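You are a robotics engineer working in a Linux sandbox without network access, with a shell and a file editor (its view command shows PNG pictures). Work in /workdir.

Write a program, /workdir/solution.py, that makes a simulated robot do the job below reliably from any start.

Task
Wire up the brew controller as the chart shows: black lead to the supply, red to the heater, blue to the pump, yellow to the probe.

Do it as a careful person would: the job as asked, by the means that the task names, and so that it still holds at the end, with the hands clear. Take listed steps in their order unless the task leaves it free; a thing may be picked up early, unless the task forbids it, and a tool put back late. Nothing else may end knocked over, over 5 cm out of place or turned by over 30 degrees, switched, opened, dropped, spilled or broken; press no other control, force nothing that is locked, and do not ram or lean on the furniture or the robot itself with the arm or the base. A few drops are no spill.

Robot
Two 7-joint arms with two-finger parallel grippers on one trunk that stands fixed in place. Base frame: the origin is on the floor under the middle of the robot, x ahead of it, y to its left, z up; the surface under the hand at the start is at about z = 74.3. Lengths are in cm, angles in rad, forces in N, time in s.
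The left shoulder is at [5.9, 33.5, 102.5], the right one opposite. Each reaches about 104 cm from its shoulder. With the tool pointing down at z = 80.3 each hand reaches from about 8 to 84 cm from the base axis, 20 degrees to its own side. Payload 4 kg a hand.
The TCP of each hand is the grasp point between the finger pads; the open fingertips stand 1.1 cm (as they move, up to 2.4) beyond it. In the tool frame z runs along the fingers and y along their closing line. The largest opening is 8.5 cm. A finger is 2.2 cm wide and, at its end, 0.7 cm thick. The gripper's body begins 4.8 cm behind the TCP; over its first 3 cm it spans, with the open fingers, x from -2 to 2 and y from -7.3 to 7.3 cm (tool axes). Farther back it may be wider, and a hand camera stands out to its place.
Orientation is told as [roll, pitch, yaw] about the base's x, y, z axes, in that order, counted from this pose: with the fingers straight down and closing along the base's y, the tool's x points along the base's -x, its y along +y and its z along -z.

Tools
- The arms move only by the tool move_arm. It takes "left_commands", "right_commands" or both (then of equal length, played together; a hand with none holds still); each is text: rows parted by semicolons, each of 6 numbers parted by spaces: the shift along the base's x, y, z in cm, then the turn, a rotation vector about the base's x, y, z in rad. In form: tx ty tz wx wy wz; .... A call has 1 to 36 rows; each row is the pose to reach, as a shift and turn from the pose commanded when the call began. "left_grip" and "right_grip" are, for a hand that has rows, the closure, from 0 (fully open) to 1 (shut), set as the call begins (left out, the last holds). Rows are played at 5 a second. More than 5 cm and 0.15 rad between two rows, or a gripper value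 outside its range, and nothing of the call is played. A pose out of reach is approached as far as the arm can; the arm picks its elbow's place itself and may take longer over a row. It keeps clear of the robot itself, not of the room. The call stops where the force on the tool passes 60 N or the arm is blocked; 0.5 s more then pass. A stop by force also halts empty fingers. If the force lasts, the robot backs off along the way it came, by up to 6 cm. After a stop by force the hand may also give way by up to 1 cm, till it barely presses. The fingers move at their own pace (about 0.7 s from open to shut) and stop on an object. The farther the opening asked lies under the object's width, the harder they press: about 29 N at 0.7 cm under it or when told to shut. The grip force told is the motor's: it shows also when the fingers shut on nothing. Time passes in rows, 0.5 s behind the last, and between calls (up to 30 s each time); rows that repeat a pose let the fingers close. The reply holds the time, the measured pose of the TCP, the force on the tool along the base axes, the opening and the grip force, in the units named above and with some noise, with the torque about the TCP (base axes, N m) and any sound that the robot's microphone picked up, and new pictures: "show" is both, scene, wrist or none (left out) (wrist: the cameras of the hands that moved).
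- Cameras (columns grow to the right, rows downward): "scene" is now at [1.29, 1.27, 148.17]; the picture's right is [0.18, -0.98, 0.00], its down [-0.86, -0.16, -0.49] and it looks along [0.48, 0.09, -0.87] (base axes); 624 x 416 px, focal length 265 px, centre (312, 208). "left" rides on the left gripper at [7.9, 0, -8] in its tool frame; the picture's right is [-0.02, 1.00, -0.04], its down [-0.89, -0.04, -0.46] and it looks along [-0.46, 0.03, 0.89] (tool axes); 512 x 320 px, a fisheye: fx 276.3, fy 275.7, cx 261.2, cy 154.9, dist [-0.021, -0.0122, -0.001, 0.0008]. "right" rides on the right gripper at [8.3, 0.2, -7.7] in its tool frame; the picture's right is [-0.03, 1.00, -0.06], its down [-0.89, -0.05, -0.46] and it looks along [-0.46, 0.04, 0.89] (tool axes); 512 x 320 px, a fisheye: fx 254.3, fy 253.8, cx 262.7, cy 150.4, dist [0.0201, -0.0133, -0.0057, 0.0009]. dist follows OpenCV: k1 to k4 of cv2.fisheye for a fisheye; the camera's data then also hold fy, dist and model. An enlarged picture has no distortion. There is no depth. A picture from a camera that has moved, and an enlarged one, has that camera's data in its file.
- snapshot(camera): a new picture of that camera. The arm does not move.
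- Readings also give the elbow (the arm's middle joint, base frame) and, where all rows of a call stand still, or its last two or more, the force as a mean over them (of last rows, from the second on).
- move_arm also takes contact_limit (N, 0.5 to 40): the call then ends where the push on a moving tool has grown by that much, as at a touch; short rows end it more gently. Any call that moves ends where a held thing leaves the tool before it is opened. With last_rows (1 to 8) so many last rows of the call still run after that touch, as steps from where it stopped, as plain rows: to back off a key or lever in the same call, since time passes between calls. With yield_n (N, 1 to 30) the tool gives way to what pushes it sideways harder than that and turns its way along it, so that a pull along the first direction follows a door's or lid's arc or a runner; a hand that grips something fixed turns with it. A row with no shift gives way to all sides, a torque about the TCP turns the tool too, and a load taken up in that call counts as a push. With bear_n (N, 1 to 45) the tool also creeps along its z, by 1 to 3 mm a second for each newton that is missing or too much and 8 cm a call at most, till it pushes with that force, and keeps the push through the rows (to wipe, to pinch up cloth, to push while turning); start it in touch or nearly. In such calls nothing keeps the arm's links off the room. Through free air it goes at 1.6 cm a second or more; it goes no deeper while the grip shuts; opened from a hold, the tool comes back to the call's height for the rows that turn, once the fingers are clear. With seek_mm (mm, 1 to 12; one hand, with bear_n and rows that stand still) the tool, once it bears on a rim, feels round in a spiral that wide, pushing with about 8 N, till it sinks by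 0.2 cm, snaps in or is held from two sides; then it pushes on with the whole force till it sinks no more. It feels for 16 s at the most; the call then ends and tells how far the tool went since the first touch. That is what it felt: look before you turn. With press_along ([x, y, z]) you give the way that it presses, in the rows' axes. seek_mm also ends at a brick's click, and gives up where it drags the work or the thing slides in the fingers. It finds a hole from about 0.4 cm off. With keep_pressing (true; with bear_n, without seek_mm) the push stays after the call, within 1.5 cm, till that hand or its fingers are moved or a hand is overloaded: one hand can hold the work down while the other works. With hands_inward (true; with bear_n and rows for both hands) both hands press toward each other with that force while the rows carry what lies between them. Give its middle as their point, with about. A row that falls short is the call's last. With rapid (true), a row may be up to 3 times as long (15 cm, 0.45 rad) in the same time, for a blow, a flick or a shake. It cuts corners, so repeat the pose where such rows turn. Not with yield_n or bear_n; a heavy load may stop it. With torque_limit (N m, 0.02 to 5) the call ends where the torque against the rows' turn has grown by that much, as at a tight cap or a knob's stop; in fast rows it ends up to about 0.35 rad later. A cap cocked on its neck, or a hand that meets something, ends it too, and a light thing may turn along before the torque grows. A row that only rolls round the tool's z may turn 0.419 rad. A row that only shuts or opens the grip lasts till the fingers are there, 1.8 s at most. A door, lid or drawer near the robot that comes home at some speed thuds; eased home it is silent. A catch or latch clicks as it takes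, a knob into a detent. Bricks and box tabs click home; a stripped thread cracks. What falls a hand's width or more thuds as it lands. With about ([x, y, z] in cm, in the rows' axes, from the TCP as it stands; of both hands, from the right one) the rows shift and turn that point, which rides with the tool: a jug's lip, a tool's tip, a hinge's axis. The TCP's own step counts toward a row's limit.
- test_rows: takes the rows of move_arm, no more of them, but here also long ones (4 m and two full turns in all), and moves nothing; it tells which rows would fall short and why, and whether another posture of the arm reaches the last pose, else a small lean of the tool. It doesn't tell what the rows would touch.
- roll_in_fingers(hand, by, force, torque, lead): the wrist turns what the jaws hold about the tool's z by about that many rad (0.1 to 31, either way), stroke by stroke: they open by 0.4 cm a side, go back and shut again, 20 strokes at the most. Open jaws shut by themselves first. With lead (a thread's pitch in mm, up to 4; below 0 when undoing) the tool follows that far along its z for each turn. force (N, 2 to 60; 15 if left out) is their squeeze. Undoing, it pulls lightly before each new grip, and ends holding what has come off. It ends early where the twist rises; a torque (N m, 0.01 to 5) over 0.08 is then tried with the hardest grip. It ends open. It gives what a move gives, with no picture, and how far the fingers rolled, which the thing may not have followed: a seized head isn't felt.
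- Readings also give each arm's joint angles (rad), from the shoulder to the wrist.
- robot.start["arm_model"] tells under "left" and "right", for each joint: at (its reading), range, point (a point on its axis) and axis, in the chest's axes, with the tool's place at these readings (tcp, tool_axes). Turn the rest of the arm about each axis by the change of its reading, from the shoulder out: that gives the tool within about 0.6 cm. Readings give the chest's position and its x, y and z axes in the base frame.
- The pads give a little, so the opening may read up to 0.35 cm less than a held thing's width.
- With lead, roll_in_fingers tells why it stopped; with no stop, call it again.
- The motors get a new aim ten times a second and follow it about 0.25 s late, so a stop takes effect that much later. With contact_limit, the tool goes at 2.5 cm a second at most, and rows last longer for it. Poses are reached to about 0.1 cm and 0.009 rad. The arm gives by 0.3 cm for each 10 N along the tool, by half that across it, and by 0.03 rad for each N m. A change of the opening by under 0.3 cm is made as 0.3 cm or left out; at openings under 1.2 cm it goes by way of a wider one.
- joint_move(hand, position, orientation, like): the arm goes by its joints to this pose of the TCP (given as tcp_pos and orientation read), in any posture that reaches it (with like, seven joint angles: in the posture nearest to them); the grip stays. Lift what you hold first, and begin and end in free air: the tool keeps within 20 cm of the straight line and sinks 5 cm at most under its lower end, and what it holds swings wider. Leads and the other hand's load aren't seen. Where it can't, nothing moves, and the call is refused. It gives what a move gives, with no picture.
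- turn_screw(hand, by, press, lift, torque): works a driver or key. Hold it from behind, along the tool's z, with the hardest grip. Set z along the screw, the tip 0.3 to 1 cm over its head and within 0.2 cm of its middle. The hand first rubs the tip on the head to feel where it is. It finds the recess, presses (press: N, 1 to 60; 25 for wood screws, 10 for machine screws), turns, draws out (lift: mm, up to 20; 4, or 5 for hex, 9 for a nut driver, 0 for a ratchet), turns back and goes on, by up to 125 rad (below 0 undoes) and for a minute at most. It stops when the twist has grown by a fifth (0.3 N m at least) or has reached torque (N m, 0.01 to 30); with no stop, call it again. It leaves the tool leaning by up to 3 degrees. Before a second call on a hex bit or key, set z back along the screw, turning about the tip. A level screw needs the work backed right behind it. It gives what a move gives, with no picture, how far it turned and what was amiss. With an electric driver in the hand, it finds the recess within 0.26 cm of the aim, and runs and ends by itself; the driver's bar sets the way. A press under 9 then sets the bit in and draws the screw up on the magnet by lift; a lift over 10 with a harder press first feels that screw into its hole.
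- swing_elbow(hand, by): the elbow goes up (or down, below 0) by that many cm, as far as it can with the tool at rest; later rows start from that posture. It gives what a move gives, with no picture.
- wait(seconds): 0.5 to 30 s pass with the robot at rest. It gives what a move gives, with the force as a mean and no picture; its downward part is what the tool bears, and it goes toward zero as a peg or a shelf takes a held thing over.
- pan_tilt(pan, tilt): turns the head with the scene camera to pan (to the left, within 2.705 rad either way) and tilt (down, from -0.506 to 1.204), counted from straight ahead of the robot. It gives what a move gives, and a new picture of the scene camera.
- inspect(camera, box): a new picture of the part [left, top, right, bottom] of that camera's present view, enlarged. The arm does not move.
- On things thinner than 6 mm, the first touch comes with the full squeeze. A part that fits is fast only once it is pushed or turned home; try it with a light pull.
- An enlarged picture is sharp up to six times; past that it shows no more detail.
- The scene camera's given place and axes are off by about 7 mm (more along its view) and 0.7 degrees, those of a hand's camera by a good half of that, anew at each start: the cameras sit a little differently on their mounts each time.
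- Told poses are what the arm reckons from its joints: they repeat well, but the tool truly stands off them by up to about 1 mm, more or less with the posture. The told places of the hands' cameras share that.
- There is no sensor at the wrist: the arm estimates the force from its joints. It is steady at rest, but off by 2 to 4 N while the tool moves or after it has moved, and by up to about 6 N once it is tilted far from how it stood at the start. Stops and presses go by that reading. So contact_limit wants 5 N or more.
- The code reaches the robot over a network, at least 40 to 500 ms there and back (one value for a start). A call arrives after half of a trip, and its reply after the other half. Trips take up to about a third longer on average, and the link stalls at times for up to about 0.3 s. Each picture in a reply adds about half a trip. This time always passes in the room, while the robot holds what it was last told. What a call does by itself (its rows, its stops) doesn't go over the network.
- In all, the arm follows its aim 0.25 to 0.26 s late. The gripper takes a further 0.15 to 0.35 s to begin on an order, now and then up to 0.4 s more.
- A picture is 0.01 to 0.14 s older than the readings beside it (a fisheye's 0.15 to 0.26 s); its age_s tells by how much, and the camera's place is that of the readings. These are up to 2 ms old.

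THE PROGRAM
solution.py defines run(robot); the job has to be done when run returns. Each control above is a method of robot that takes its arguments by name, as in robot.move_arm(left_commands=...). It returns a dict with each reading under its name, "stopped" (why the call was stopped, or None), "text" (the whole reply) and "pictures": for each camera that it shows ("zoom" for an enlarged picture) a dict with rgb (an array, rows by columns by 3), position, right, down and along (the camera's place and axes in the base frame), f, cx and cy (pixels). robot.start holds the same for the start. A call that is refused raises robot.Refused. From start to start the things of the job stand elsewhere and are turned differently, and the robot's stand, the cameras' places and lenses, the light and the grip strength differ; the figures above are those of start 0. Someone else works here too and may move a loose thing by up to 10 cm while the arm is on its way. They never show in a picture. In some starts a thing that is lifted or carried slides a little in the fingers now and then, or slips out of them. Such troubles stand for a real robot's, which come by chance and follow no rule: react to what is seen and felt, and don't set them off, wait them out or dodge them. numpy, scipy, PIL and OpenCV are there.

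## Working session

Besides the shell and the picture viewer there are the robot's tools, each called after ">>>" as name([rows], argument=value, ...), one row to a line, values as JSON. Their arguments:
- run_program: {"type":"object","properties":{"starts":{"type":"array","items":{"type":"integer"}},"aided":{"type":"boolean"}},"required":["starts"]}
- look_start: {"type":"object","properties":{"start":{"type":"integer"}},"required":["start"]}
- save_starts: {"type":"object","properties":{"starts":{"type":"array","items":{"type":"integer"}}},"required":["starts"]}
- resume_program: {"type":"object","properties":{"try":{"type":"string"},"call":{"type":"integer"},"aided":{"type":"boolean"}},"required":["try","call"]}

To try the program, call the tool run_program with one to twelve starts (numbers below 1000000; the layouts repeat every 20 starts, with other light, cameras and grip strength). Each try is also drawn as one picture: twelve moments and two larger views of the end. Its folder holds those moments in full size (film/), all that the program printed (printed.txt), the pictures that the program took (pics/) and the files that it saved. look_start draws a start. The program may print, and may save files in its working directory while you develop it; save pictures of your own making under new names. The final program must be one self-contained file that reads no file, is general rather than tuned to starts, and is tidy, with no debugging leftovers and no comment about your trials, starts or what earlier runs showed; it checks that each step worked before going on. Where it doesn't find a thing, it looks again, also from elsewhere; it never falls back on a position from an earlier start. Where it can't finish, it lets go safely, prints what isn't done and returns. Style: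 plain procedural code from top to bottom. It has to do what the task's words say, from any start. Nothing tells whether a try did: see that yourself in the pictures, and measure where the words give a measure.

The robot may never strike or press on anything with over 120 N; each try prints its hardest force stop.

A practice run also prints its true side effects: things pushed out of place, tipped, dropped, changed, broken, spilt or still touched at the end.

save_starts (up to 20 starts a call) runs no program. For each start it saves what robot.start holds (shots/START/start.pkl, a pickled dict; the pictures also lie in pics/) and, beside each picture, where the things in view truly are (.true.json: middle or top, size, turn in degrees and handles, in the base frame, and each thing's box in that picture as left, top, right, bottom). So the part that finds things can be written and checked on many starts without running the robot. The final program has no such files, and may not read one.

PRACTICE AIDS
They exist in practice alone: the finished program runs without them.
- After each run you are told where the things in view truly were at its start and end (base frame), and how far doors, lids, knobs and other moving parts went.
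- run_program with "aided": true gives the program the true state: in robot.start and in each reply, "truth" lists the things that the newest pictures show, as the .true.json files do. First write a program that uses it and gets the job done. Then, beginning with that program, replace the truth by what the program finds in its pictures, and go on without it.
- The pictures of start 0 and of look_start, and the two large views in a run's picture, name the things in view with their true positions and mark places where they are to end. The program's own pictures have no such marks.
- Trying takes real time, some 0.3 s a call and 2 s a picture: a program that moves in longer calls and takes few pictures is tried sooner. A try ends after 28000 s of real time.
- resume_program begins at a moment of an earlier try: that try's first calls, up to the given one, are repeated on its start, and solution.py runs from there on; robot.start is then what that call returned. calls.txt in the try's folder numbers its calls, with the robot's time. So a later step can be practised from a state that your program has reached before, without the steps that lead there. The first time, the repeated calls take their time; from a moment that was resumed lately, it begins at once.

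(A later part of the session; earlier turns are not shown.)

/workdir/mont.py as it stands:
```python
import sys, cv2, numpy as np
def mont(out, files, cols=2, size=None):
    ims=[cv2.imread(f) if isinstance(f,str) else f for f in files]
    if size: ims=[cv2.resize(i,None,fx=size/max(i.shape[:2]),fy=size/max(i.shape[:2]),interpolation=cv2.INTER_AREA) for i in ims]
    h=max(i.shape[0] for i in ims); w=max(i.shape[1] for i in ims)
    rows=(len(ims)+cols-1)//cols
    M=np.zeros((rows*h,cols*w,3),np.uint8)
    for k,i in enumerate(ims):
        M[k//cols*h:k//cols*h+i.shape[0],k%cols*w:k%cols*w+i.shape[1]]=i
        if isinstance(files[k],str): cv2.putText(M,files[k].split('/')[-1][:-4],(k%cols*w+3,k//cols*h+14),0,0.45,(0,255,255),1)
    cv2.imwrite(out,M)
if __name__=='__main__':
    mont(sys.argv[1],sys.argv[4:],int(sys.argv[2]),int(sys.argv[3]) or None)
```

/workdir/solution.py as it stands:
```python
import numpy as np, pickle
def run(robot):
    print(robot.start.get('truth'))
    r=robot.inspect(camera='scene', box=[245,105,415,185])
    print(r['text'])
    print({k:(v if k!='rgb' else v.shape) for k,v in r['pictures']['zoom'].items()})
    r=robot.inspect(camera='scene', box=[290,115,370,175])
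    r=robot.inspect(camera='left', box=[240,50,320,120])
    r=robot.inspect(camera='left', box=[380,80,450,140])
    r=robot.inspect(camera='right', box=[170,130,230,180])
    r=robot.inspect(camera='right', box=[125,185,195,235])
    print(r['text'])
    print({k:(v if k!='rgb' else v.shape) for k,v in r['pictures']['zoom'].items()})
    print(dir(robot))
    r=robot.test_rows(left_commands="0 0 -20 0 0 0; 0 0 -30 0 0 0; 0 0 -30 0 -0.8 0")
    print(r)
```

View /workdir/view/m.png

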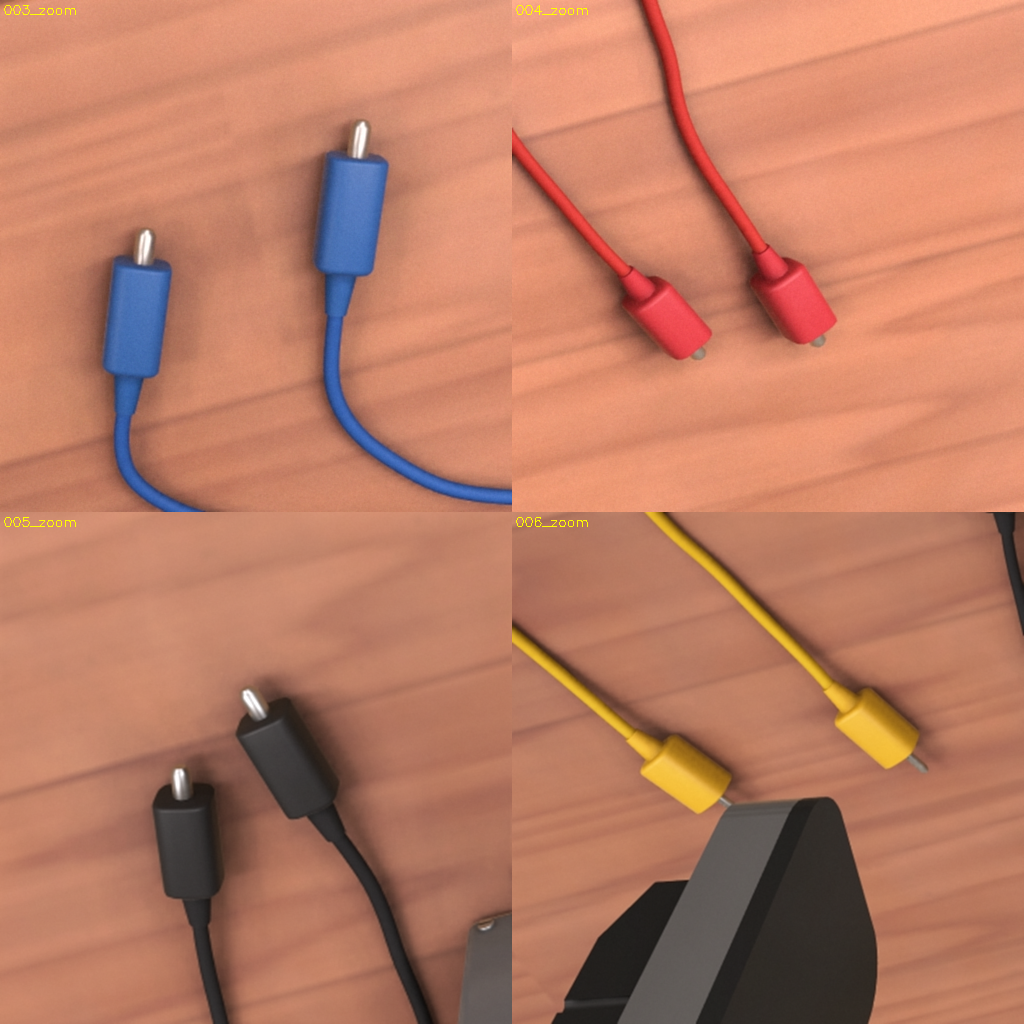

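View /workdir/runs/002_start0/film.png

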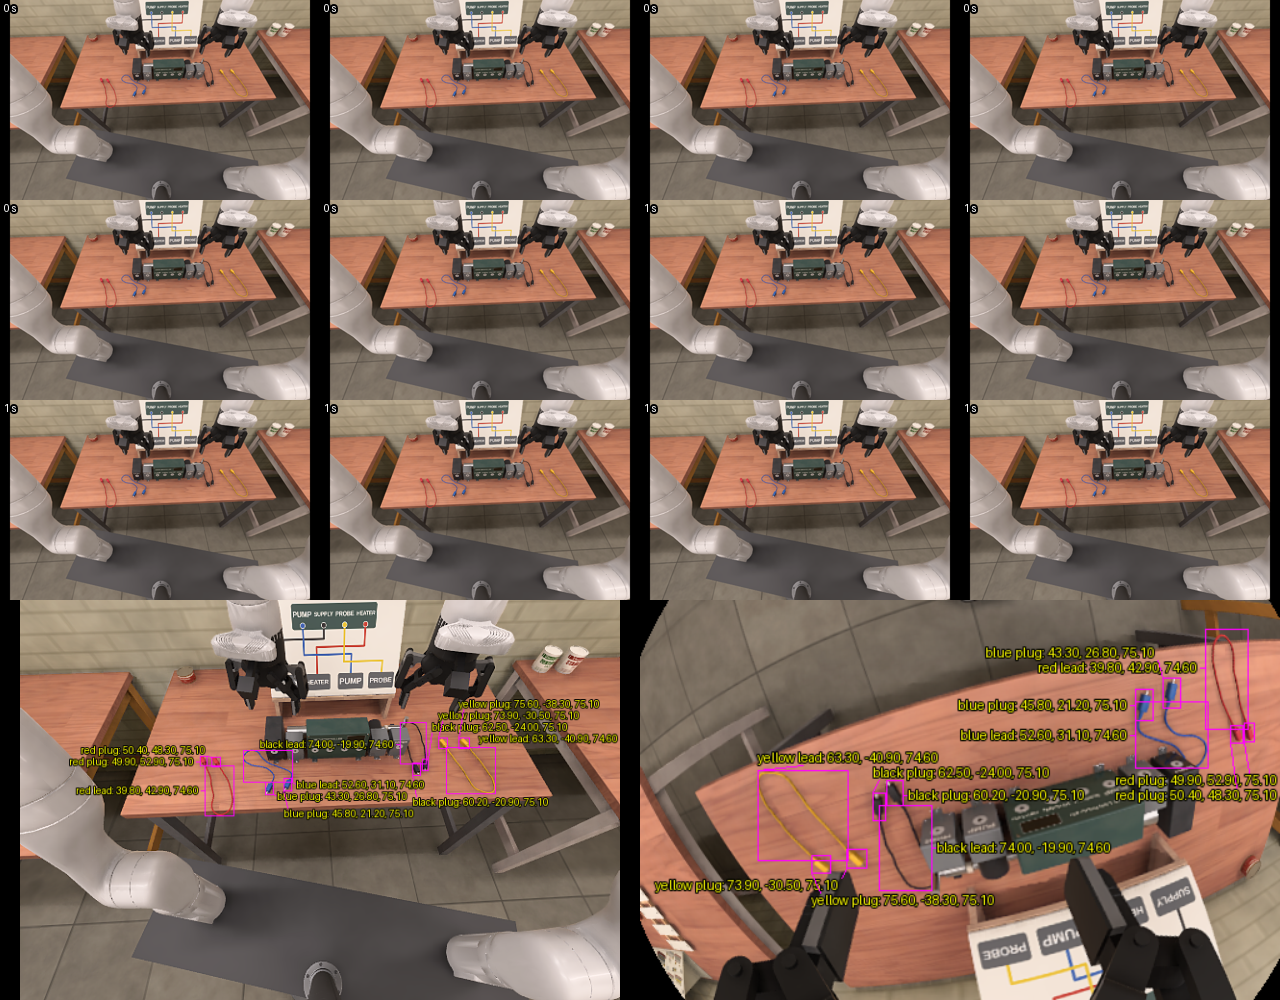

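```bash
cd /workdir; python3 -c "
import json,pickle
for s in range(20):
    th={}
    for c in ['scene','left','right']:
        for t in json.load(open(f'shots/{s}/pics/000_{c}.true.json'))['things']:
            th[(t['name'],tuple(t['centre']))]=t
    d=pickle.load(open(f'shots/{s}/start.pkl','rb'))
    sc=d['pictures']['scene']
    print(s,'L',d['left_tcp_pos'],d['left_orientation'],'R',d['right_tcp_pos'],d['right_orientation'],'head',d['head pan, tilt'],'f',sc['f'],sc['position'], 'chest', d['chest position'])
    print('    ',' | '.join(f\"{t['name'][:3]} {t['centre'][0]},{t['centre'][1]},{t['centre'][2]} y{t.get('yaw')} t{t.get('tilt')} {t['size'][0]}x{t['size'][2]}\" for k,t in sorted(th.items()) if 'plug' in t['name']), set(t['name'] for t in th.values() if 'plug' not in t['name'] and 'lead' not in t['name']))
"
```

```text
0 L [41.77, 19.28, 110.84] [0.0, 0.0, 0.0] R [44.68, -10.92, 113.4] [0.0, -0.001, 0.0] head [0.182, 1.056] f 265.2 [  1.29   1.27 148.17] chest [-0.0, -0.02, 102.47]
     bla 60.2,-20.9,75.1 y-69.0 t90 1.6x5.0 | bla 62.5,-24.0,75.1 y-93.0 t90 1.6x5.0 | blu 43.3,26.8,75.1 y-96.0 t90 1.6x5.0 | blu 45.8,21.2,75.1 y-99.0 t90 1.6x5.0 | red 49.9,52.9,75.1 y-49.0 t90 1.6x5.0 | red 50.4,48.3,75.1 y-43.0 t90 1.6x5.0 | yel 73.9,-30.5,75.1 y-58.0 t90 1.6x5.5 | yel 75.6,-38.3,75.1 y-54.0 t90 1.6x5.5 set()
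1 L [54.15, 4.71, 107.63] [0.0, 0.0, 0.0] R [43.03, -33.21, 107.12] [0.0, 0.0, 0.0] head [-0.318, 0.923] f 282.8 [  1.92  -2.48 149.16] chest [0.01, -0.0, 102.48]
     bla 37.4,-37.1,75.4 y-106.0 t90 1.5x5.0 | bla 41.8,-30.3,75.4 y-129.0 t90 1.5x5.0 | blu 51.6,10.6,75.4 y-142.0 t90 1.5x5.0 | blu 55.3,10.5,75.4 y-121.0 t90 1.5x5.0 | red 69.1,11.3,75.4 y-87.0 t90 1.5x5.0 | red 71.3,16.9,75.4 y-86.0 t90 1.5x5.0 | yel 63.3,-57.2,75.4 y-55.0 t90 1.5x5.4 | yel 66.0,-69.9,75.4 y-82.0 t90 1.5x5.4 set()
2 L [43.2, 15.82, 109.29] [-0.002, 0.0, 0.007] R [38.67, -24.84, 112.9] [0.0, 0.0, 0.0] head [-0.239, 0.939] f 261.9 [  2.    -1.85 149.04] chest [-0.0, -0.01, 102.48]
     bla 43.9,-38.1,74.0 y-97.0 t90 1.5x5.0 | bla 46.0,-33.9,74.0 y-99.0 t90 1.5x5.0 | blu 48.4,19.9,74.0 y-107.0 t90 1.5x5.0 | blu 49.7,9.0,74.0 y-74.0 t90 1.5x5.0 | red 76.9,32.8,74.0 y-77.0 t90 1.5x5.0 | red 78.5,35.8,74.0 y-89.0 t90 1.5x5.0 | yel 62.9,-47.0,74.0 y-69.0 t90 1.5x5.4 | yel 63.1,-53.1,74.0 y-65.0 t90 1.5x5.4 set()
3 L [44.03, 13.17, 104.13] [-0.001, -0.002, 0.003] R [42.18, -18.36, 108.61] [0.0, 0.0, -0.002] head [-0.134, 0.97] f 279.6 [  1.94  -1.03 148.78] chest [-0.01, 0.01, 102.48]
     bla 46.1,-37.4,74.6 y-91.0 t90 1.6x5.0 | bla 50.4,-31.2,74.6 y-97.0 t90 1.6x5.0 | blu 46.6,22.1,74.6 y-53.0 t90 1.6x5.0 | blu 48.2,17.7,74.6 y-55.0 t90 1.6x5.0 | red 75.6,36.6,74.6 y-71.0 t89 1.6x5.0 | red 75.7,41.5,74.6 y-74.0 t90 1.6x5.0 | yel 50.1,-55.4,74.6 y-113.0 t90 1.6x5.4 | yel 53.5,-44.9,74.6 y-111.0 t90 1.6x5.4 set()
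4 L [43.76, 14.23, 107.39] [0.002, 0.0, 0.0] R [41.88, -18.92, 109.45] [0.0, 0.0, 0.002] head [-0.01, 0.995] f 286.3 [ 1.8500e+00 -8.0000e-02  1.4861e+02] chest [0.01, -0.01, 102.47]
     bla 49.7,-29.0,74.1 y-79.0 t90 1.6x5.1 | bla 51.0,-36.9,74.1 y-67.0 t90 1.6x5.1 | blu 48.9,28.9,74.1 y-96.0 t90 1.6x5.1 | blu 51.4,18.1,74.1 y-74.0 t90 1.6x5.1 | red 71.7,39.6,74.1 y-111.0 t90 1.6x5.1 | red 76.9,47.4,74.1 y-103.0 t90 1.6x5.1 | yel 65.1,-44.9,74.1 y-90.0 t90 1.6x5.5 | yel 66.5,-49.5,74.1 y-103.0 t90 1.6x5.5 set()
5 L [43.69, 14.29, 105.06] [0.0, 0.0, 0.0] R [31.22, -56.75, 106.65] [0.0, -0.002, 0.0] head [0.08, 0.689] f 301.1 [  3.54   0.74 151.17] chest [-0.0, -0.02, 102.49]
     bla 71.3,-25.6,74.8 y-75.0 t90 1.6x5.1 | bla 74.1,-35.4,74.8 y-63.0 t90 1.6x5.1 | blu 50.8,36.6,74.8 y-78.0 t90 1.6x5.1 | blu 57.8,23.9,74.8 y-76.0 t90 1.6x5.1 | red 63.8,42.3,74.9 y-150.0 t89 1.6x5.1 | red 67.5,43.7,74.8 y-153.0 t90 1.6x5.1 | yel 86.2,-48.9,74.8 y-81.0 t90 1.6x5.5 | yel 87.9,-44.8,74.8 y-85.0 t90 1.6x5.5 set()
6 L [49.81, 21.8, 104.25] [-0.001, -0.002, 0.002] R [41.71, -19.43, 109.44] [0.002, -0.002, 0.0] head [-0.171, 0.794] f 246.5 [  2.94  -1.47 150.23] chest [0.0, 0.01, 102.48]
     bla 39.1,-31.2,75.0 y-85.0 t90 1.5x4.8 | bla 44.7,-18.3,75.0 y-129.0 t90 1.5x4.8 | blu 57.2,20.0,75.0 y-121.0 t90 1.5x4.8 | blu 59.8,24.3,75.0 y-121.0 t90 1.5x4.8 | red 70.1,40.6,75.0 y-60.0 t90 1.5x4.8 | red 71.6,30.0,75.0 y-106.0 t90 1.5x4.8 | yel 62.4,-40.8,75.0 y-122.0 t90 1.5x5.2 | yel 63.5,-49.3,75.0 y-122.0 t90 1.5x5.2 set()
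7 L [44.61, 11.02, 109.94] [0.0, -0.002, 0.0] R [48.52, -24.39, 104.61] [0.0, 0.002, 0.0] head [0.077, 0.929] f 261.9 [  2.26   0.6  149.12] chest [-0.0, 0.01, 102.48]
     bla 58.7,-35.1,74.9 y-87.0 t90 1.5x4.9 | bla 58.7,-32.3,74.9 y-79.0 t90 1.5x4.9 | blu 65.1,28.9,74.9 y-67.0 t90 1.5x4.9 | blu 68.5,23.6,74.9 y-55.0 t90 1.5x4.9 | red 66.8,43.6,74.9 y-117.0 t90 1.5x4.9 | red 72.1,38.1,74.9 y-100.0 t90 1.5x4.9 | yel 57.9,-47.9,74.9 y-138.0 t90 1.5x5.3 | yel 63.8,-37.5,74.9 y-99.0 t90 1.5x5.3 {'wiring chart'}
8 L [44.38, 12.08, 104.5] [0.0, 0.0, 0.0] R [41.5, -19.74, 107.46] [0.0, 0.0, -0.002] head [-0.169, 0.892] f 245.4 [  2.39  -1.37 149.4 ] chest [-0.0, -0.0, 102.47]
     bla 51.9,-32.0,75.6 y-86.0 t90 1.5x4.8 | bla 59.7,-18.2,75.6 y-105.0 t90 1.5x4.8 | blu 70.6,24.1,75.6 y-111.0 t90 1.5x4.8 | blu 73.3,26.6,75.6 y-93.0 t90 1.5x4.8 | red 75.9,43.8,75.6 y-105.0 t90 1.5x4.8 | red 78.4,37.8,75.6 y-103.0 t90 1.5x4.8 | yel 63.1,-43.7,75.6 y-50.0 t90 1.5x5.2 | yel 70.9,-50.6,75.6 y-58.0 t90 1.5x5.2 set()
9 L [44.71, 10.9, 111.9] [0.0, 0.0, 0.002] R [41.39, -19.98, 111.36] [0.0, 0.0, 0.0] head [-0.133, 0.934] f 317.0 [  2.19  -1.04 149.08] chest [-0.01, -0.03, 102.47]
     bla 46.4,-36.6,73.8 y-102.0 t90 1.5x4.9 | bla 49.5,-30.6,73.8 y-89.0 t90 1.5x4.9 | blu 61.9,28.7,73.8 y-87.0 t90 1.5x4.9 | blu 62.2,23.7,73.8 y-87.0 t90 1.5x4.9 | red 75.7,35.0,73.8 y-94.0 t90 1.5x4.9 | red 75.9,31.3,73.8 y-102.0 t90 1.5x4.9 | yel 52.5,-46.0,73.8 y-109.0 t90 1.5x5.3 | yel 53.6,-49.1,73.8 y-95.0 t90 1.5x5.3 set()
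10 L [42.5, 17.58, 112.46] [-0.002, 0.0, 0.0] R [48.04, -25.4, 103.61] [0.0, 0.0, 0.0] head [0.016, 0.965] f 275.7 [2.0400e+00 1.2000e-01 1.4883e+02] chest [0.0, 0.01, 102.48]
     bla 51.1,-39.8,73.8 y-86.0 t90 1.5x4.9 | bla 52.3,-25.7,73.8 y-116.0 t90 1.5x4.9 | blu 37.8,21.7,73.8 y-42.0 t90 1.5x4.9 | blu 44.8,17.5,73.8 y-19.0 t90 1.5x4.9 | red 59.4,42.5,73.8 y-82.0 t90 1.5x4.9 | red 60.6,40.7,73.8 y-82.0 t90 1.5x4.9 | yel 69.2,-41.1,73.8 y-79.0 t90 1.5x5.3 | yel 72.4,-45.4,73.8 y-68.0 t90 1.5x5.3 set()
11 L [42.42, 33.98, 113.35] [0.0, 0.0, 0.0] R [37.0, -6.87, 115.12] [0.0, 0.0, 0.0] head [0.265, 0.979] f 314.0 [  1.68   1.99 148.72] chest [-0.01, 0.01, 102.48]
     bla 59.1,-10.1,74.7 y-114.0 t90 1.6x5.1 | bla 59.4,-8.2,74.7 y-111.0 t90 1.6x5.1 | blu 50.0,49.3,74.7 y-45.0 t90 1.6x5.1 | blu 50.1,44.8,74.7 y-64.0 t90 1.6x5.1 | red 32.7,60.9,74.7 y6.0 t90 1.6x5.1 | red 44.3,57.4,74.7 y-81.0 t90 1.6x5.1 | yel 73.5,-21.7,74.7 y-39.0 t90 1.6x5.5 | yel 79.4,-23.4,74.7 y-58.0 t90 1.6x5.5 set()
12 L [40.1, 48.17, 110.42] [0.0, 0.0, 0.0] R [50.49, -49.77, 106.29] [0.0, -0.002, 0.0] head [0.368, 0.754] f 234.4 [  2.67   3.19 150.58] chest [-0.01, 0.01, 102.48]
     bla 67.2,-3.6,75.2 y-118.0 t90 1.5x4.9 | bla 68.7,2.0,75.2 y-96.0 t90 1.5x4.9 | blu 48.7,60.6,75.2 y-82.0 t90 1.5x4.9 | blu 50.8,56.6,75.2 y-90.0 t90 1.5x4.9 | red 58.9,70.9,75.2 y-114.0 t90 1.5x4.9 | red 61.2,75.0,75.2 y-104.0 t90 1.5x4.9 | yel 82.4,-1.0,75.2 y-68.0 t89 1.5x5.4 | yel 90.0,-7.7,75.2 y-69.0 t90 1.5x5.4 set()
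13 L [43.29, 15.54, 109.83] [0.0, 0.001, 0.0] R [48.33, -24.91, 105.41] [0.0, 0.0, -0.002] head [0.002, 0.93] f 288.6 [2.270e+00 2.000e-02 1.491e+02] chest [0.0, 0.0, 102.47]
     bla 58.2,-30.9,75.2 y-33.0 t90 1.5x4.8 | bla 63.9,-39.4,75.1 y-40.0 t90 1.5x4.8 | blu 43.1,18.9,75.1 y-78.0 t90 1.5x4.8 | blu 48.6,9.6,75.1 y-44.0 t90 1.5x4.8 | red 63.4,41.8,75.1 y-93.0 t90 1.5x4.8 | red 67.5,50.5,75.1 y-79.0 t90 1.5x4.8 | yel 56.5,-53.5,75.1 y-153.0 t90 1.5x5.2 | yel 60.5,-47.4,75.1 y-156.0 t90 1.5x5.2 set()
14 L [43.6, 14.49, 109.4] [0.0, 0.0, -0.002] R [41.48, -19.74, 112.03] [0.0, 0.0, 0.0] head [0.024, 0.902] f 246.6 [  2.45   0.19 149.32] chest [0.0, -0.01, 102.49]
     bla 62.3,-31.6,74.4 y-85.0 t90 1.6x5.1 | bla 65.7,-36.2,74.4 y-90.0 t90 1.6x5.1 | blu 48.9,18.4,74.4 y-99.0 t90 1.6x5.1 | blu 49.8,26.5,74.4 y-112.0 t90 1.6x5.1 | red 73.2,42.1,74.4 y-115.0 t90 1.6x5.1 | red 76.1,43.2,74.4 y-133.0 t90 1.6x5.1 | yel 78.5,-43.3,74.4 y-28.0 t90 1.6x5.5 | yel 86.7,-50.5,74.4 y-57.0 t90 1.6x5.5 set()
15 L [46.81, 27.54, 106.1] [0.0, 0.0, -0.002] R [45.16, -9.05, 108.35] [-0.002, 0.0, -0.003] head [0.15, 0.88] f 258.0 [  2.49   1.23 149.51] chest [-0.03, 0.01, 102.48]
     bla 58.6,-27.2,75.6 y-80.0 t90 1.6x5.1 | bla 59.4,-29.0,75.6 y-87.0 t90 1.6x5.1 | blu 48.8,33.9,75.6 y-103.0 t90 1.6x5.1 | blu 51.8,36.0,75.6 y-91.0 t90 1.6x5.1 | red 74.7,41.5,75.6 y-44.0 t90 1.6x5.1 | red 75.1,46.1,75.6 y-54.0 t90 1.6x5.1 | yel 71.3,-34.5,75.6 y-111.0 t90 1.6x5.5 | yel 72.4,-32.3,75.6 y-125.0 t90 1.6x5.5 {'wiring chart'}
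16 L [43.03, 33.26, 109.92] [0.0, -0.002, 0.001] R [44.38, -12.03, 106.25] [0.0, 0.002, 0.0] head [0.14, 0.853] f 293.5 [  2.65   1.16 149.72] chest [-0.02, -0.0, 102.49]
     bla 54.6,-16.1,75.5 y-115.0 t90 1.5x4.8 | bla 56.6,-13.5,75.5 y-134.0 t90 1.5x4.8 | blu 52.3,44.2,75.5 y-103.0 t90 1.5x4.8 | blu 55.8,36.8,75.5 y-85.0 t90 1.5x4.8 | red 55.2,62.9,75.5 y-33.0 t90 1.5x4.8 | red 62.1,56.1,75.5 y-57.0 t90 1.5x4.8 | yel 65.0,-35.8,75.5 y-136.0 t90 1.5x5.2 | yel 71.0,-30.5,75.5 y-141.0 t90 1.5x5.2 set()
17 L [38.62, 25.15, 111.27] [-0.003, 0.0, 0.007] R [37.16, -5.6, 114.94] [0.0, 0.002, 0.002] head [0.143, 1.035] f 291.6 [  1.49   1.03 148.31] chest [0.0, -0.02, 102.48]
     bla 49.3,-19.6,74.9 y-111.0 t90 1.6x5.1 | bla 52.8,-17.2,74.9 y-116.0 t90 1.6x5.1 | blu 40.6,39.4,74.9 y-76.0 t90 1.6x5.1 | blu 40.9,33.3,74.9 y-90.0 t90 1.6x5.1 | red 57.4,55.4,74.9 y-82.0 t90 1.6x5.1 | red 59.3,52.2,74.9 y-65.0 t90 1.6x5.1 | yel 74.8,-32.7,74.9 y-101.0 t90 1.6x5.6 | yel 75.6,-27.3,74.9 y-93.0 t89 1.6x5.6 set()
18 L [48.37, 24.7, 107.75] [-0.002, 0.0, 0.0] R [36.42, -9.39, 114.67] [0.0, 0.0, 0.0] head [0.145, 0.841] f 316.1 [  2.72   1.21 149.82] chest [0.01, -0.02, 102.48]
     bla 55.8,-8.5,75.6 y-26.0 t94 1.6x5.1 | bla 56.3,-4.3,75.6 y-25.0 t94 1.6x5.1 | blu 66.5,38.0,75.5 y-94.0 t90 1.6x5.1 | blu 69.5,39.4,75.5 y-85.0 t90 1.6x5.1 | red 77.0,49.1,75.6 y-22.0 t88 1.6x5.1 | red 78.3,53.7,75.5 y-64.0 t90 1.6x5.1 | yel 83.6,-16.1,75.5 y-11.0 t90 1.6x5.6 | yel 90.7,-16.4,75.5 y-26.0 t90 1.6x5.6 set()
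19 L [41.6, 19.54, 107.39] [0.0, 0.0, 0.0] R [36.81, -7.8, 115.44] [0.0, 0.0, 0.0] head [0.059, 0.908] f 263.4 [  2.4    0.47 149.28] chest [-0.01, -0.0, 102.47]
     bla 63.8,-22.7,75.5 y-119.0 t90 1.6x5.0 | bla 66.4,-19.8,75.5 y-110.0 t90 1.6x5.0 | blu 43.8,41.8,75.5 y-50.0 t88 1.6x5.0 | blu 47.4,36.7,75.5 y-55.0 t90 1.6x5.0 | red 68.3,44.6,75.5 y-104.0 t88 1.6x5.0 | red 68.5,50.0,75.5 y-96.0 t89 1.6x5.0 | yel 70.5,-33.3,75.5 y-26.0 t90 1.6x5.4 | yel 75.9,-36.0,75.5 y-21.0 t90 1.6x5.4 set()
```

>>> save_starts(starts=[20,21,27,38])

```text
shots/20: start.pkl, pics/000_scene.true.json, pics/000_right.true.json, pics/000_left.true.json
shots/21: start.pkl, pics/000_scene.true.json, pics/000_right.true.json, pics/000_left.true.json
shots/27: start.pkl, pics/000_scene.true.json, pics/000_right.true.json, pics/000_left.true.json
shots/38: start.pkl, pics/000_scene.true.json, pics/000_right.true.json, pics/000_left.true.json
```

```bash
cd /workdir; python3 -c "
import json,pickle,numpy as np
for s in [0,20,1,21,7,27,18,38]:
    th={}
    for c in ['scene','left','right']:
        for t in json.load(open(f'shots/{s}/pics/000_{c}.true.json'))['things']:
            th[(t['name'],tuple(t['centre']))]=t
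    d=pickle.load(open(f'shots/{s}/start.pkl','rb'))
    print(s,d['left_tcp_pos'],' | '.join(f\"{t['name'][:3]} {t['centre'][0]},{t['centre'][1]},{t['centre'][2]} y{t.get('yaw')} {t['size'][2]}\" for k,t in sorted(th.items()) if 'plug' in t['name']), [t for t in th.values() if 'chart' in t['name']])
c=json.load(open('runs/002_start0/pics/001_zoom.json'))
P=np.array(c['position']);R=np.array([c['right'],c['down'],c['along']])
def ray(u,v): return np.array([(u-c['cx'])/c['f'],(v-c['cy'])/c['f'],1])@R
def onz(u,v,z):
    r=ray(u,v); return P+r*(z-P[2])/r[2]
a=onz(199,282,74.3);b=onz(417,274,74.3);print(a,b,np.linalg.norm(a-b))
e=(b-a)/np.linalg.norm(b-a); n=np.cross(e,[0,0,1])
def onf(u,v):
    r=ray(u,v); p=P+r*((a-P)@n)/(r@n); return np.round([(p-a)@e,p[2]-74.3],2)
for nm,uv in dict(s0=(72,256),s1=(151,252),s2=(227,249),s3=(283,247),s4=(340,245),s5=(395,243),s6=(471,239),s7=(549,236),ctl=(195,192),ctr=(437,183),sup=(34,228),sup2=(97,226),heat=(118,227),pump=(447,212),probe=(530,208),b0=(51,288),b1=(122,285),b7=(556,268)).items(): print(nm,onf(*uv))
for nm,uv,z in [('ctl back',(194,131),74.3+9.5),('chart foot',(85,120),74.3),('chart foot',(495,128),74.3)]:
    p=onz(*uv,z); print(nm,p,(p-a)@e,(p-a)@n)
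"
```

```text
0 [41.77, 19.28, 110.84] bla 60.2,-20.9,75.1 y-69.0 5.0 | bla 62.5,-24.0,75.1 y-93.0 5.0 | blu 43.3,26.8,75.1 y-96.0 5.0 | blu 45.8,21.2,75.1 y-99.0 5.0 | red 49.9,52.9,75.1 y-49.0 5.0 | red 50.4,48.3,75.1 y-43.0 5.0 | yel 73.9,-30.5,75.1 y-58.0 5.5 | yel 75.6,-38.3,75.1 y-54.0 5.5 []
20 [50.82, 29.88, 106.62] bla 60.1,-20.9,75.1 y-69.0 5.0 | bla 62.5,-24.0,75.1 y-93.0 5.0 | blu 43.3,26.8,75.1 y-96.0 5.0 | blu 45.8,21.2,75.1 y-99.0 5.0 | red 49.9,52.9,75.1 y-49.0 5.0 | red 50.4,48.3,75.1 y-43.0 5.0 | yel 73.9,-30.5,75.1 y-58.0 5.5 | yel 75.6,-38.3,75.1 y-54.0 5.5 [{'name': 'wiring chart', 'centre': [88.2, 13.6, 99.7], 'size': [43.9, 20.1, 27.7], 'yaw': -77.0, 'tilt': 0, 'foot_top_z': [85.8, 113.6], 'box': [276, 243, 508, 445]}]
1 [54.15, 4.71, 107.63] bla 37.4,-37.1,75.4 y-106.0 5.0 | bla 41.8,-30.3,75.4 y-129.0 5.0 | blu 51.6,10.6,75.4 y-142.0 5.0 | blu 55.3,10.5,75.4 y-121.0 5.0 | red 69.1,11.3,75.4 y-87.0 5.0 | red 71.3,16.9,75.4 y-86.0 5.0 | yel 63.3,-57.2,75.4 y-55.0 5.4 | yel 66.0,-69.9,75.4 y-82.0 5.4 []
21 [45.56, 6.76, 108.87] bla 37.4,-37.1,75.4 y-106.0 5.0 | bla 41.8,-30.3,75.4 y-129.0 5.0 | blu 51.6,10.6,75.4 y-142.0 5.0 | blu 55.3,10.5,75.4 y-121.0 5.0 | red 69.1,11.3,75.4 y-87.0 5.0 | red 71.3,16.9,75.4 y-86.0 5.0 | yel 63.3,-57.2,75.4 y-55.0 5.4 | yel 66.0,-69.9,75.4 y-82.0 5.4 []
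7 [44.61, 11.02, 109.94] bla 58.7,-35.1,74.9 y-87.0 4.9 | bla 58.7,-32.3,74.9 y-79.0 4.9 | blu 65.1,28.9,74.9 y-67.0 4.9 | blu 68.5,23.6,74.9 y-55.0 4.9 | red 66.8,43.6,74.9 y-117.0 4.9 | red 72.1,38.1,74.9 y-100.0 4.9 | yel 57.9,-47.9,74.9 y-138.0 5.3 | yel 63.8,-37.5,74.9 y-99.0 5.3 [{'name': 'wiring chart', 'centre': [89.4, -8.2, 98.1], 'size': [39.4, 18.1, 24.9], 'yaw': -98.0, 'tilt': 0, 'foot_top_z': [85.6, 110.6], 'box': [262, 245, 505, 426]}]
27 [42.42, 17.87, 114.05] bla 58.7,-35.1,74.9 y-87.0 4.9 | bla 58.7,-32.3,74.9 y-79.0 4.9 | blu 65.1,28.9,74.9 y-67.0 4.9 | blu 68.5,23.6,74.9 y-55.0 4.9 | red 66.8,43.6,74.9 y-117.0 4.9 | red 72.1,38.1,74.9 y-100.0 4.9 | yel 57.9,-47.9,74.9 y-138.0 5.3 | yel 63.8,-37.5,74.9 y-99.0 5.3 [{'name': 'wiring chart', 'centre': [89.4, -8.2, 98.1], 'size': [39.4, 18.1, 24.9], 'yaw': -98.0, 'tilt': 0, 'foot_top_z': [85.6, 110.6], 'box': [189, 251, 427, 415]}]
18 [48.37, 24.7, 107.75] bla 55.8,-8.5,75.6 y-26.0 5.1 | bla 56.3,-4.3,75.6 y-25.0 5.1 | blu 66.5,38.0,75.5 y-94.0 5.1 | blu 69.5,39.4,75.5 y-85.0 5.1 | red 77.0,49.1,75.6 y-22.0 5.1 | red 78.3,53.7,75.5 y-64.0 5.1 | yel 83.6,-16.1,75.5 y-11.0 5.6 | yel 90.7,-16.4,75.5 y-26.0 5.6 []
38 [41.17, 20.51, 112.57] bla 55.8,-8.5,75.6 y-26.0 5.1 | bla 56.3,-4.3,75.6 y-25.0 5.1 | blu 66.5,38.0,75.5 y-94.0 5.1 | blu 69.5,39.4,75.5 y-85.0 5.1 | red 77.0,49.1,75.6 y-22.0 5.1 | red 78.3,53.7,75.5 y-64.0 5.1 | yel 83.6,-16.1,75.5 y-11.0 5.6 | yel 90.7,-16.4,75.5 y-26.0 5.6 []
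[58.60371847 16.40681912 74.3       ] [63.36710942 -4.07434776 74.3       ] 21.027793280740116
s0 [-11.46   4.43]
s1 [-4.21  4.59]
s2 [2.77 4.63]
s3 [7.92 4.63]
s4 [13.19  4.62]
s5 [18.28  4.63]
s6 [25.3  4.8]
s7 [32.55  4.83]
ctl [ 0.17 12.1 ]
ctr [20.88 12.17]
sup [-14.2    8.35]
sup2 [-8.66  8.32]
heat [-6.83  8.09]
pump [22.4   8.53]
probe [29.79  8.67]
b0 [-14.17  -0.09]
b1 [-7.38 -0.03]
b7 [34.51  0.14]
ctl back [68.45174827 18.52939633 83.8       ] 0.16345785607353705 -10.072849969134555
chart foot [77.86341883 32.89423685 74.3       ] -11.695952512011209 -22.493903538330567
chart foot [ 84.60372957 -10.34292591  74.3       ] 31.944113238062705 -19.26455465569501
```

```bash
cd /workdir; mkdir -p dev; cat > dev/base.py <<'EOF'
import numpy as np, cv2, pickle, time
from scipy.spatial.transform import Rotation as Rot
DOWN = np.diag([-1.0, 1.0, -1.0])
def rv(v): return Rot.from_rotvec(v).as_matrix()
def lg(R): return Rot.from_matrix(R).as_rotvec()
def tool(yaw, pitch=0.0, roll=0.0): return Rot.from_euler('xyz',[roll,pitch,yaw]).as_matrix()@DOWN
S={}
def call(name, **kw):
    r=getattr(S['robot'],name)(**kw)
    if 'left_tcp_pos' in r: S['r']=r
    if 'truth' in r: S['truth']=r['truth']
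    if r.get('stopped'): print('STOP',name,r['stopped'])
    return r
def pose(h):
    r=S['r']; return np.array(r[h+'_tcp_pos']), Rot.from_euler('xyz',r[h+'_orientation']).as_matrix()@DOWN
def rows_text(rows): return '; '.join(' '.join(f'{x:.4f}' for x in row) for row in rows)
def go(h,p,R=None,step=4.0,turn=0.12,grip=None,**kw):
    p0,R0=pose(h); p=np.array(p,float)
    if R is None: R=R0
    w=lg(R@R0.T); n=max(1,int(np.ceil(max(np.linalg.norm(p-p0)/step,np.linalg.norm(w)/turn))))
    k=0
    while k<n:
        m=min(36,n-k)
        rows=[np.r_[(p-p0)*i/n,w*i/n] for i in range(1,m+1)]
        a={h+'_commands':rows_text(rows)}
        if grip is not None: a[h+'_grip']=grip
        r=call('move_arm',**a,**kw); k+=m
        if r['stopped']: break
    q,Q=pose(h)
    print(h,'go',np.round(p,2),'err',np.round(q-p,2),np.round(lg(Q@R.T),3),'F',r[h+'_wrist_force'],'open',r[h+'_opening'],r[h+'_finger_force'],'q',r[h+'_joint angles'])
    return r
def grip(h,g): 
    r=call('move_arm',**{h+'_commands':'0 0 0 0 0 0',h+'_grip':g}); print('grip',g,r[h+'_opening'],r[h+'_finger_force'],r[h+'_wrist_force']); return r
def project(c,P):
    X=(np.atleast_2d(P)-c['position'])@np.array([c['right'],c['down'],c['along']]).T
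    if c.get('model')=='fisheye':
        r=np.hypot(X[:,0],X[:,1])+1e-9; t=np.arctan2(r,X[:,2]); k=c['dist']
        s=t*(1+k[0]*t**2+k[1]*t**4+k[2]*t**6+k[3]*t**8)/r
    else: s=1/X[:,2]
    return np.c_[c['cx']+c['f']*X[:,0]*s,c['cy']+c.get('fy',c['f'])*X[:,1]*s]
def snap(cam): return call('snapshot',camera=cam)['pictures'][cam]
def zoom_at(cam,c,P,half):
    u,v=project(c,P)[0]; H,W=c['rgb'].shape[:2]
    u=np.clip(u,half,W-half); v=np.clip(v,half,H-half)
    return call('inspect',camera=cam,box=[int(u-half),int(v-half),int(u+half),int(v+half)])['pictures']['zoom']
def init(robot):
    S['robot']=robot; S['r']=robot.start; S['truth']=robot.start.get('truth')
EOF
cat > dev/e1.py <<'EOF'
def run(robot):
    init(robot)
    a=np.array([58.6,16.41,74.3]); e=np.array([4.763,-20.48,0]); e/=np.linalg.norm(e); n=np.cross([0,0,1],e); yaw=np.arctan2(n[1],n[0]); print(n,yaw)
    sock=[a+e*t+[0,0,4.6] for t in (-11.46,-4.21,2.77,7.92,13.19,18.28,25.3,32.55)]
    go('right',[42,-22,100],tool(0))
    go('left',sock[3]-n*13+[0,0,12],tool(yaw,-0.5))
    c=snap('left')
    for k in (2,3,4): zoom_at('left',c,sock[k],42)
    zoom_at('left',c,sock[3],150)
    go('left',[45,12,92],tool(yaw),grip=0.81)
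    # right camera looks at left gripper from the side
    go('right',[45,-16,92],tool(-1.4+np.pi*0,0))
    go('right',[45,-16,92],tool(-np.pi/2,0.6))
    snap('scene')
    c=snap('right')
    go('right',[45,-22,95],tool(0,0))
    go('right',[45,-22,92],tool(0,0,1.2))
    c=snap('right')
    zoom_at('right',c,pose('left')[0]+[0,0,6],90)
    zoom_at('right',c,pose('left')[0]+[0,0,1],42)
    snap('scene')
    snap('left')
EOF
cat dev/base.py dev/e1.py > solution.py
```

```text
(no output)
```

>>> run_program(starts=[0])

```text
start 0: the program ran to its end; ended at 19 s after 19 calls; force stops 0; side effects: none; picture: runs/004_start0/film.png
truly, at the start (base frame, cm): black lead middle [74.0, -19.9, 74.6]; black plug middle [60.2, -20.9, 75.1], turned -69.0 degrees; black plug middle [62.5, -24.0, 75.1], turned -93.0 degrees; red lead middle [39.8, 42.9, 74.6]; red plug middle [49.9, 52.9, 75.1], turned -49.0 degrees; red plug middle [50.4, 48.3, 75.1], turned -43.0 degrees; blue lead middle [52.6, 31.1, 74.6]; blue plug middle [43.3, 26.8, 75.1], turned -96.0 degrees; blue plug middle [45.8, 21.2, 75.1], turned -99.0 degrees; yellow lead middle [63.3, -40.9, 74.6]; yellow plug middle [73.9, -30.5, 75.1], turned -58.0 degrees; yellow plug middle [75.6, -38.3, 75.1], turned -54.0 degrees
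truly, at the end (base frame, cm): black lead middle [74.0, -19.9, 74.6]; black plug middle [60.2, -20.9, 75.1], turned -69.0 degrees; black plug middle [62.5, -24.0, 75.1], turned -93.0 degrees; red lead middle [39.8, 42.9, 74.6]; red plug middle [49.9, 52.9, 75.1], turned -49.0 degrees; red plug middle [50.4, 48.3, 75.1], turned -43.0 degrees; blue lead middle [52.6, 31.1, 74.6]; blue plug middle [43.3, 26.8, 75.1], turned -96.0 degrees; blue plug middle [45.8, 21.2, 75.1], turned -99.0 degrees; yellow lead middle [63.3, -40.9, 74.6]; yellow plug middle [73.9, -30.5, 75.1], turned -58.0 degrees; yellow plug middle [75.6, -38.3, 75.1], turned -54.0 degrees; wiring chart middle [88.2, 13.6, 99.7], turned -77.0 degrees
[ 0.97400583  0.22652294 -0.        ] 0.22850633474684814
right go [ 42. -22. 100.] err [-0.06  0.    0.02] [ 0.002 -0.001  0.   ] F [0.9, -0.2, -0.3] open 8.5 0.0 q [0.045, 0.227, -0.304, 1.768, 0.072, 1.155, 2.77]
left go [47.73  5.75 90.9 ] err [-0.06  0.01 -0.02] [-0.     0.     0.003] F [0.0, 0.0, -1.3] open 8.5 0.0 q [0.775, 0.464, -0.093, 1.888, 0.792, 0.703, 1.463]
left go [45. 12. 92.] err [ 0.08 -0.04  0.01] [-0.005  0.001 -0.007] F [0.1, 0.2, -0.4] open 1.64 0.2 q [0.215, 0.483, -0.396, 1.702, 0.208, 0.995, 2.238]
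right go [ 45. -16.  92.] err [0.08 0.03 0.07] [ 0.002  0.004 -0.007] F [0.5, 0.3, 1.3] open 8.5 0.0 q [0.363, 0.417, -0.058, 1.765, 0.023, 0.963, 1.307]
right go [ 45. -16.  92.] err [-0.08 -0.06 -0.12] [ 0.002 -0.007  0.006] F [0.3, 1.2, 0.7] open 8.5 0.1 q [-0.222, 0.454, -0.276, 1.963, -0.672, 0.84, 2.035]
right go [ 45. -22.  95.] err [0.06 0.08 0.05] [ 0.002 -0.002 -0.002] F [-0.5, 0.1, 0.9] open 8.5 0.0 q [-0.01, 0.36, -0.379, 1.773, 0.15, 1.035, 2.716]
right go [ 45. -22.  92.] err [ 0.  -0.1  0. ] [-0.001 -0.002 -0.003] F [0.7, -1.0, 1.4] open 8.5 0.1 q [-1.157, 1.443, -1.414, 1.901, 0.26, 0.826, 3.058]
```

```bash
cd /workdir; ls runs/004_start0/pics/*.png; python3 mont.py view/m.png 3 500 $(ls runs/004_start0/pics/*.png | grep -v 000_)
```

```text
runs/004_start0/pics/000_left.png
runs/004_start0/pics/000_right.png
runs/004_start0/pics/000_scene.png
runs/004_start0/pics/003_left.png
runs/004_start0/pics/004_zoom.png
runs/004_start0/pics/005_zoom.png
runs/004_start0/pics/006_zoom.png
runs/004_start0/pics/007_zoom.png
runs/004_start0/pics/012_scene.png
runs/004_start0/pics/013_right.png
runs/004_start0/pics/017_right.png
runs/004_start0/pics/018_zoom.png
runs/004_start0/pics/019_zoom.png
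runs/004_start0/pics/020_scene.png
runs/004_start0/pics/021_left.png
```

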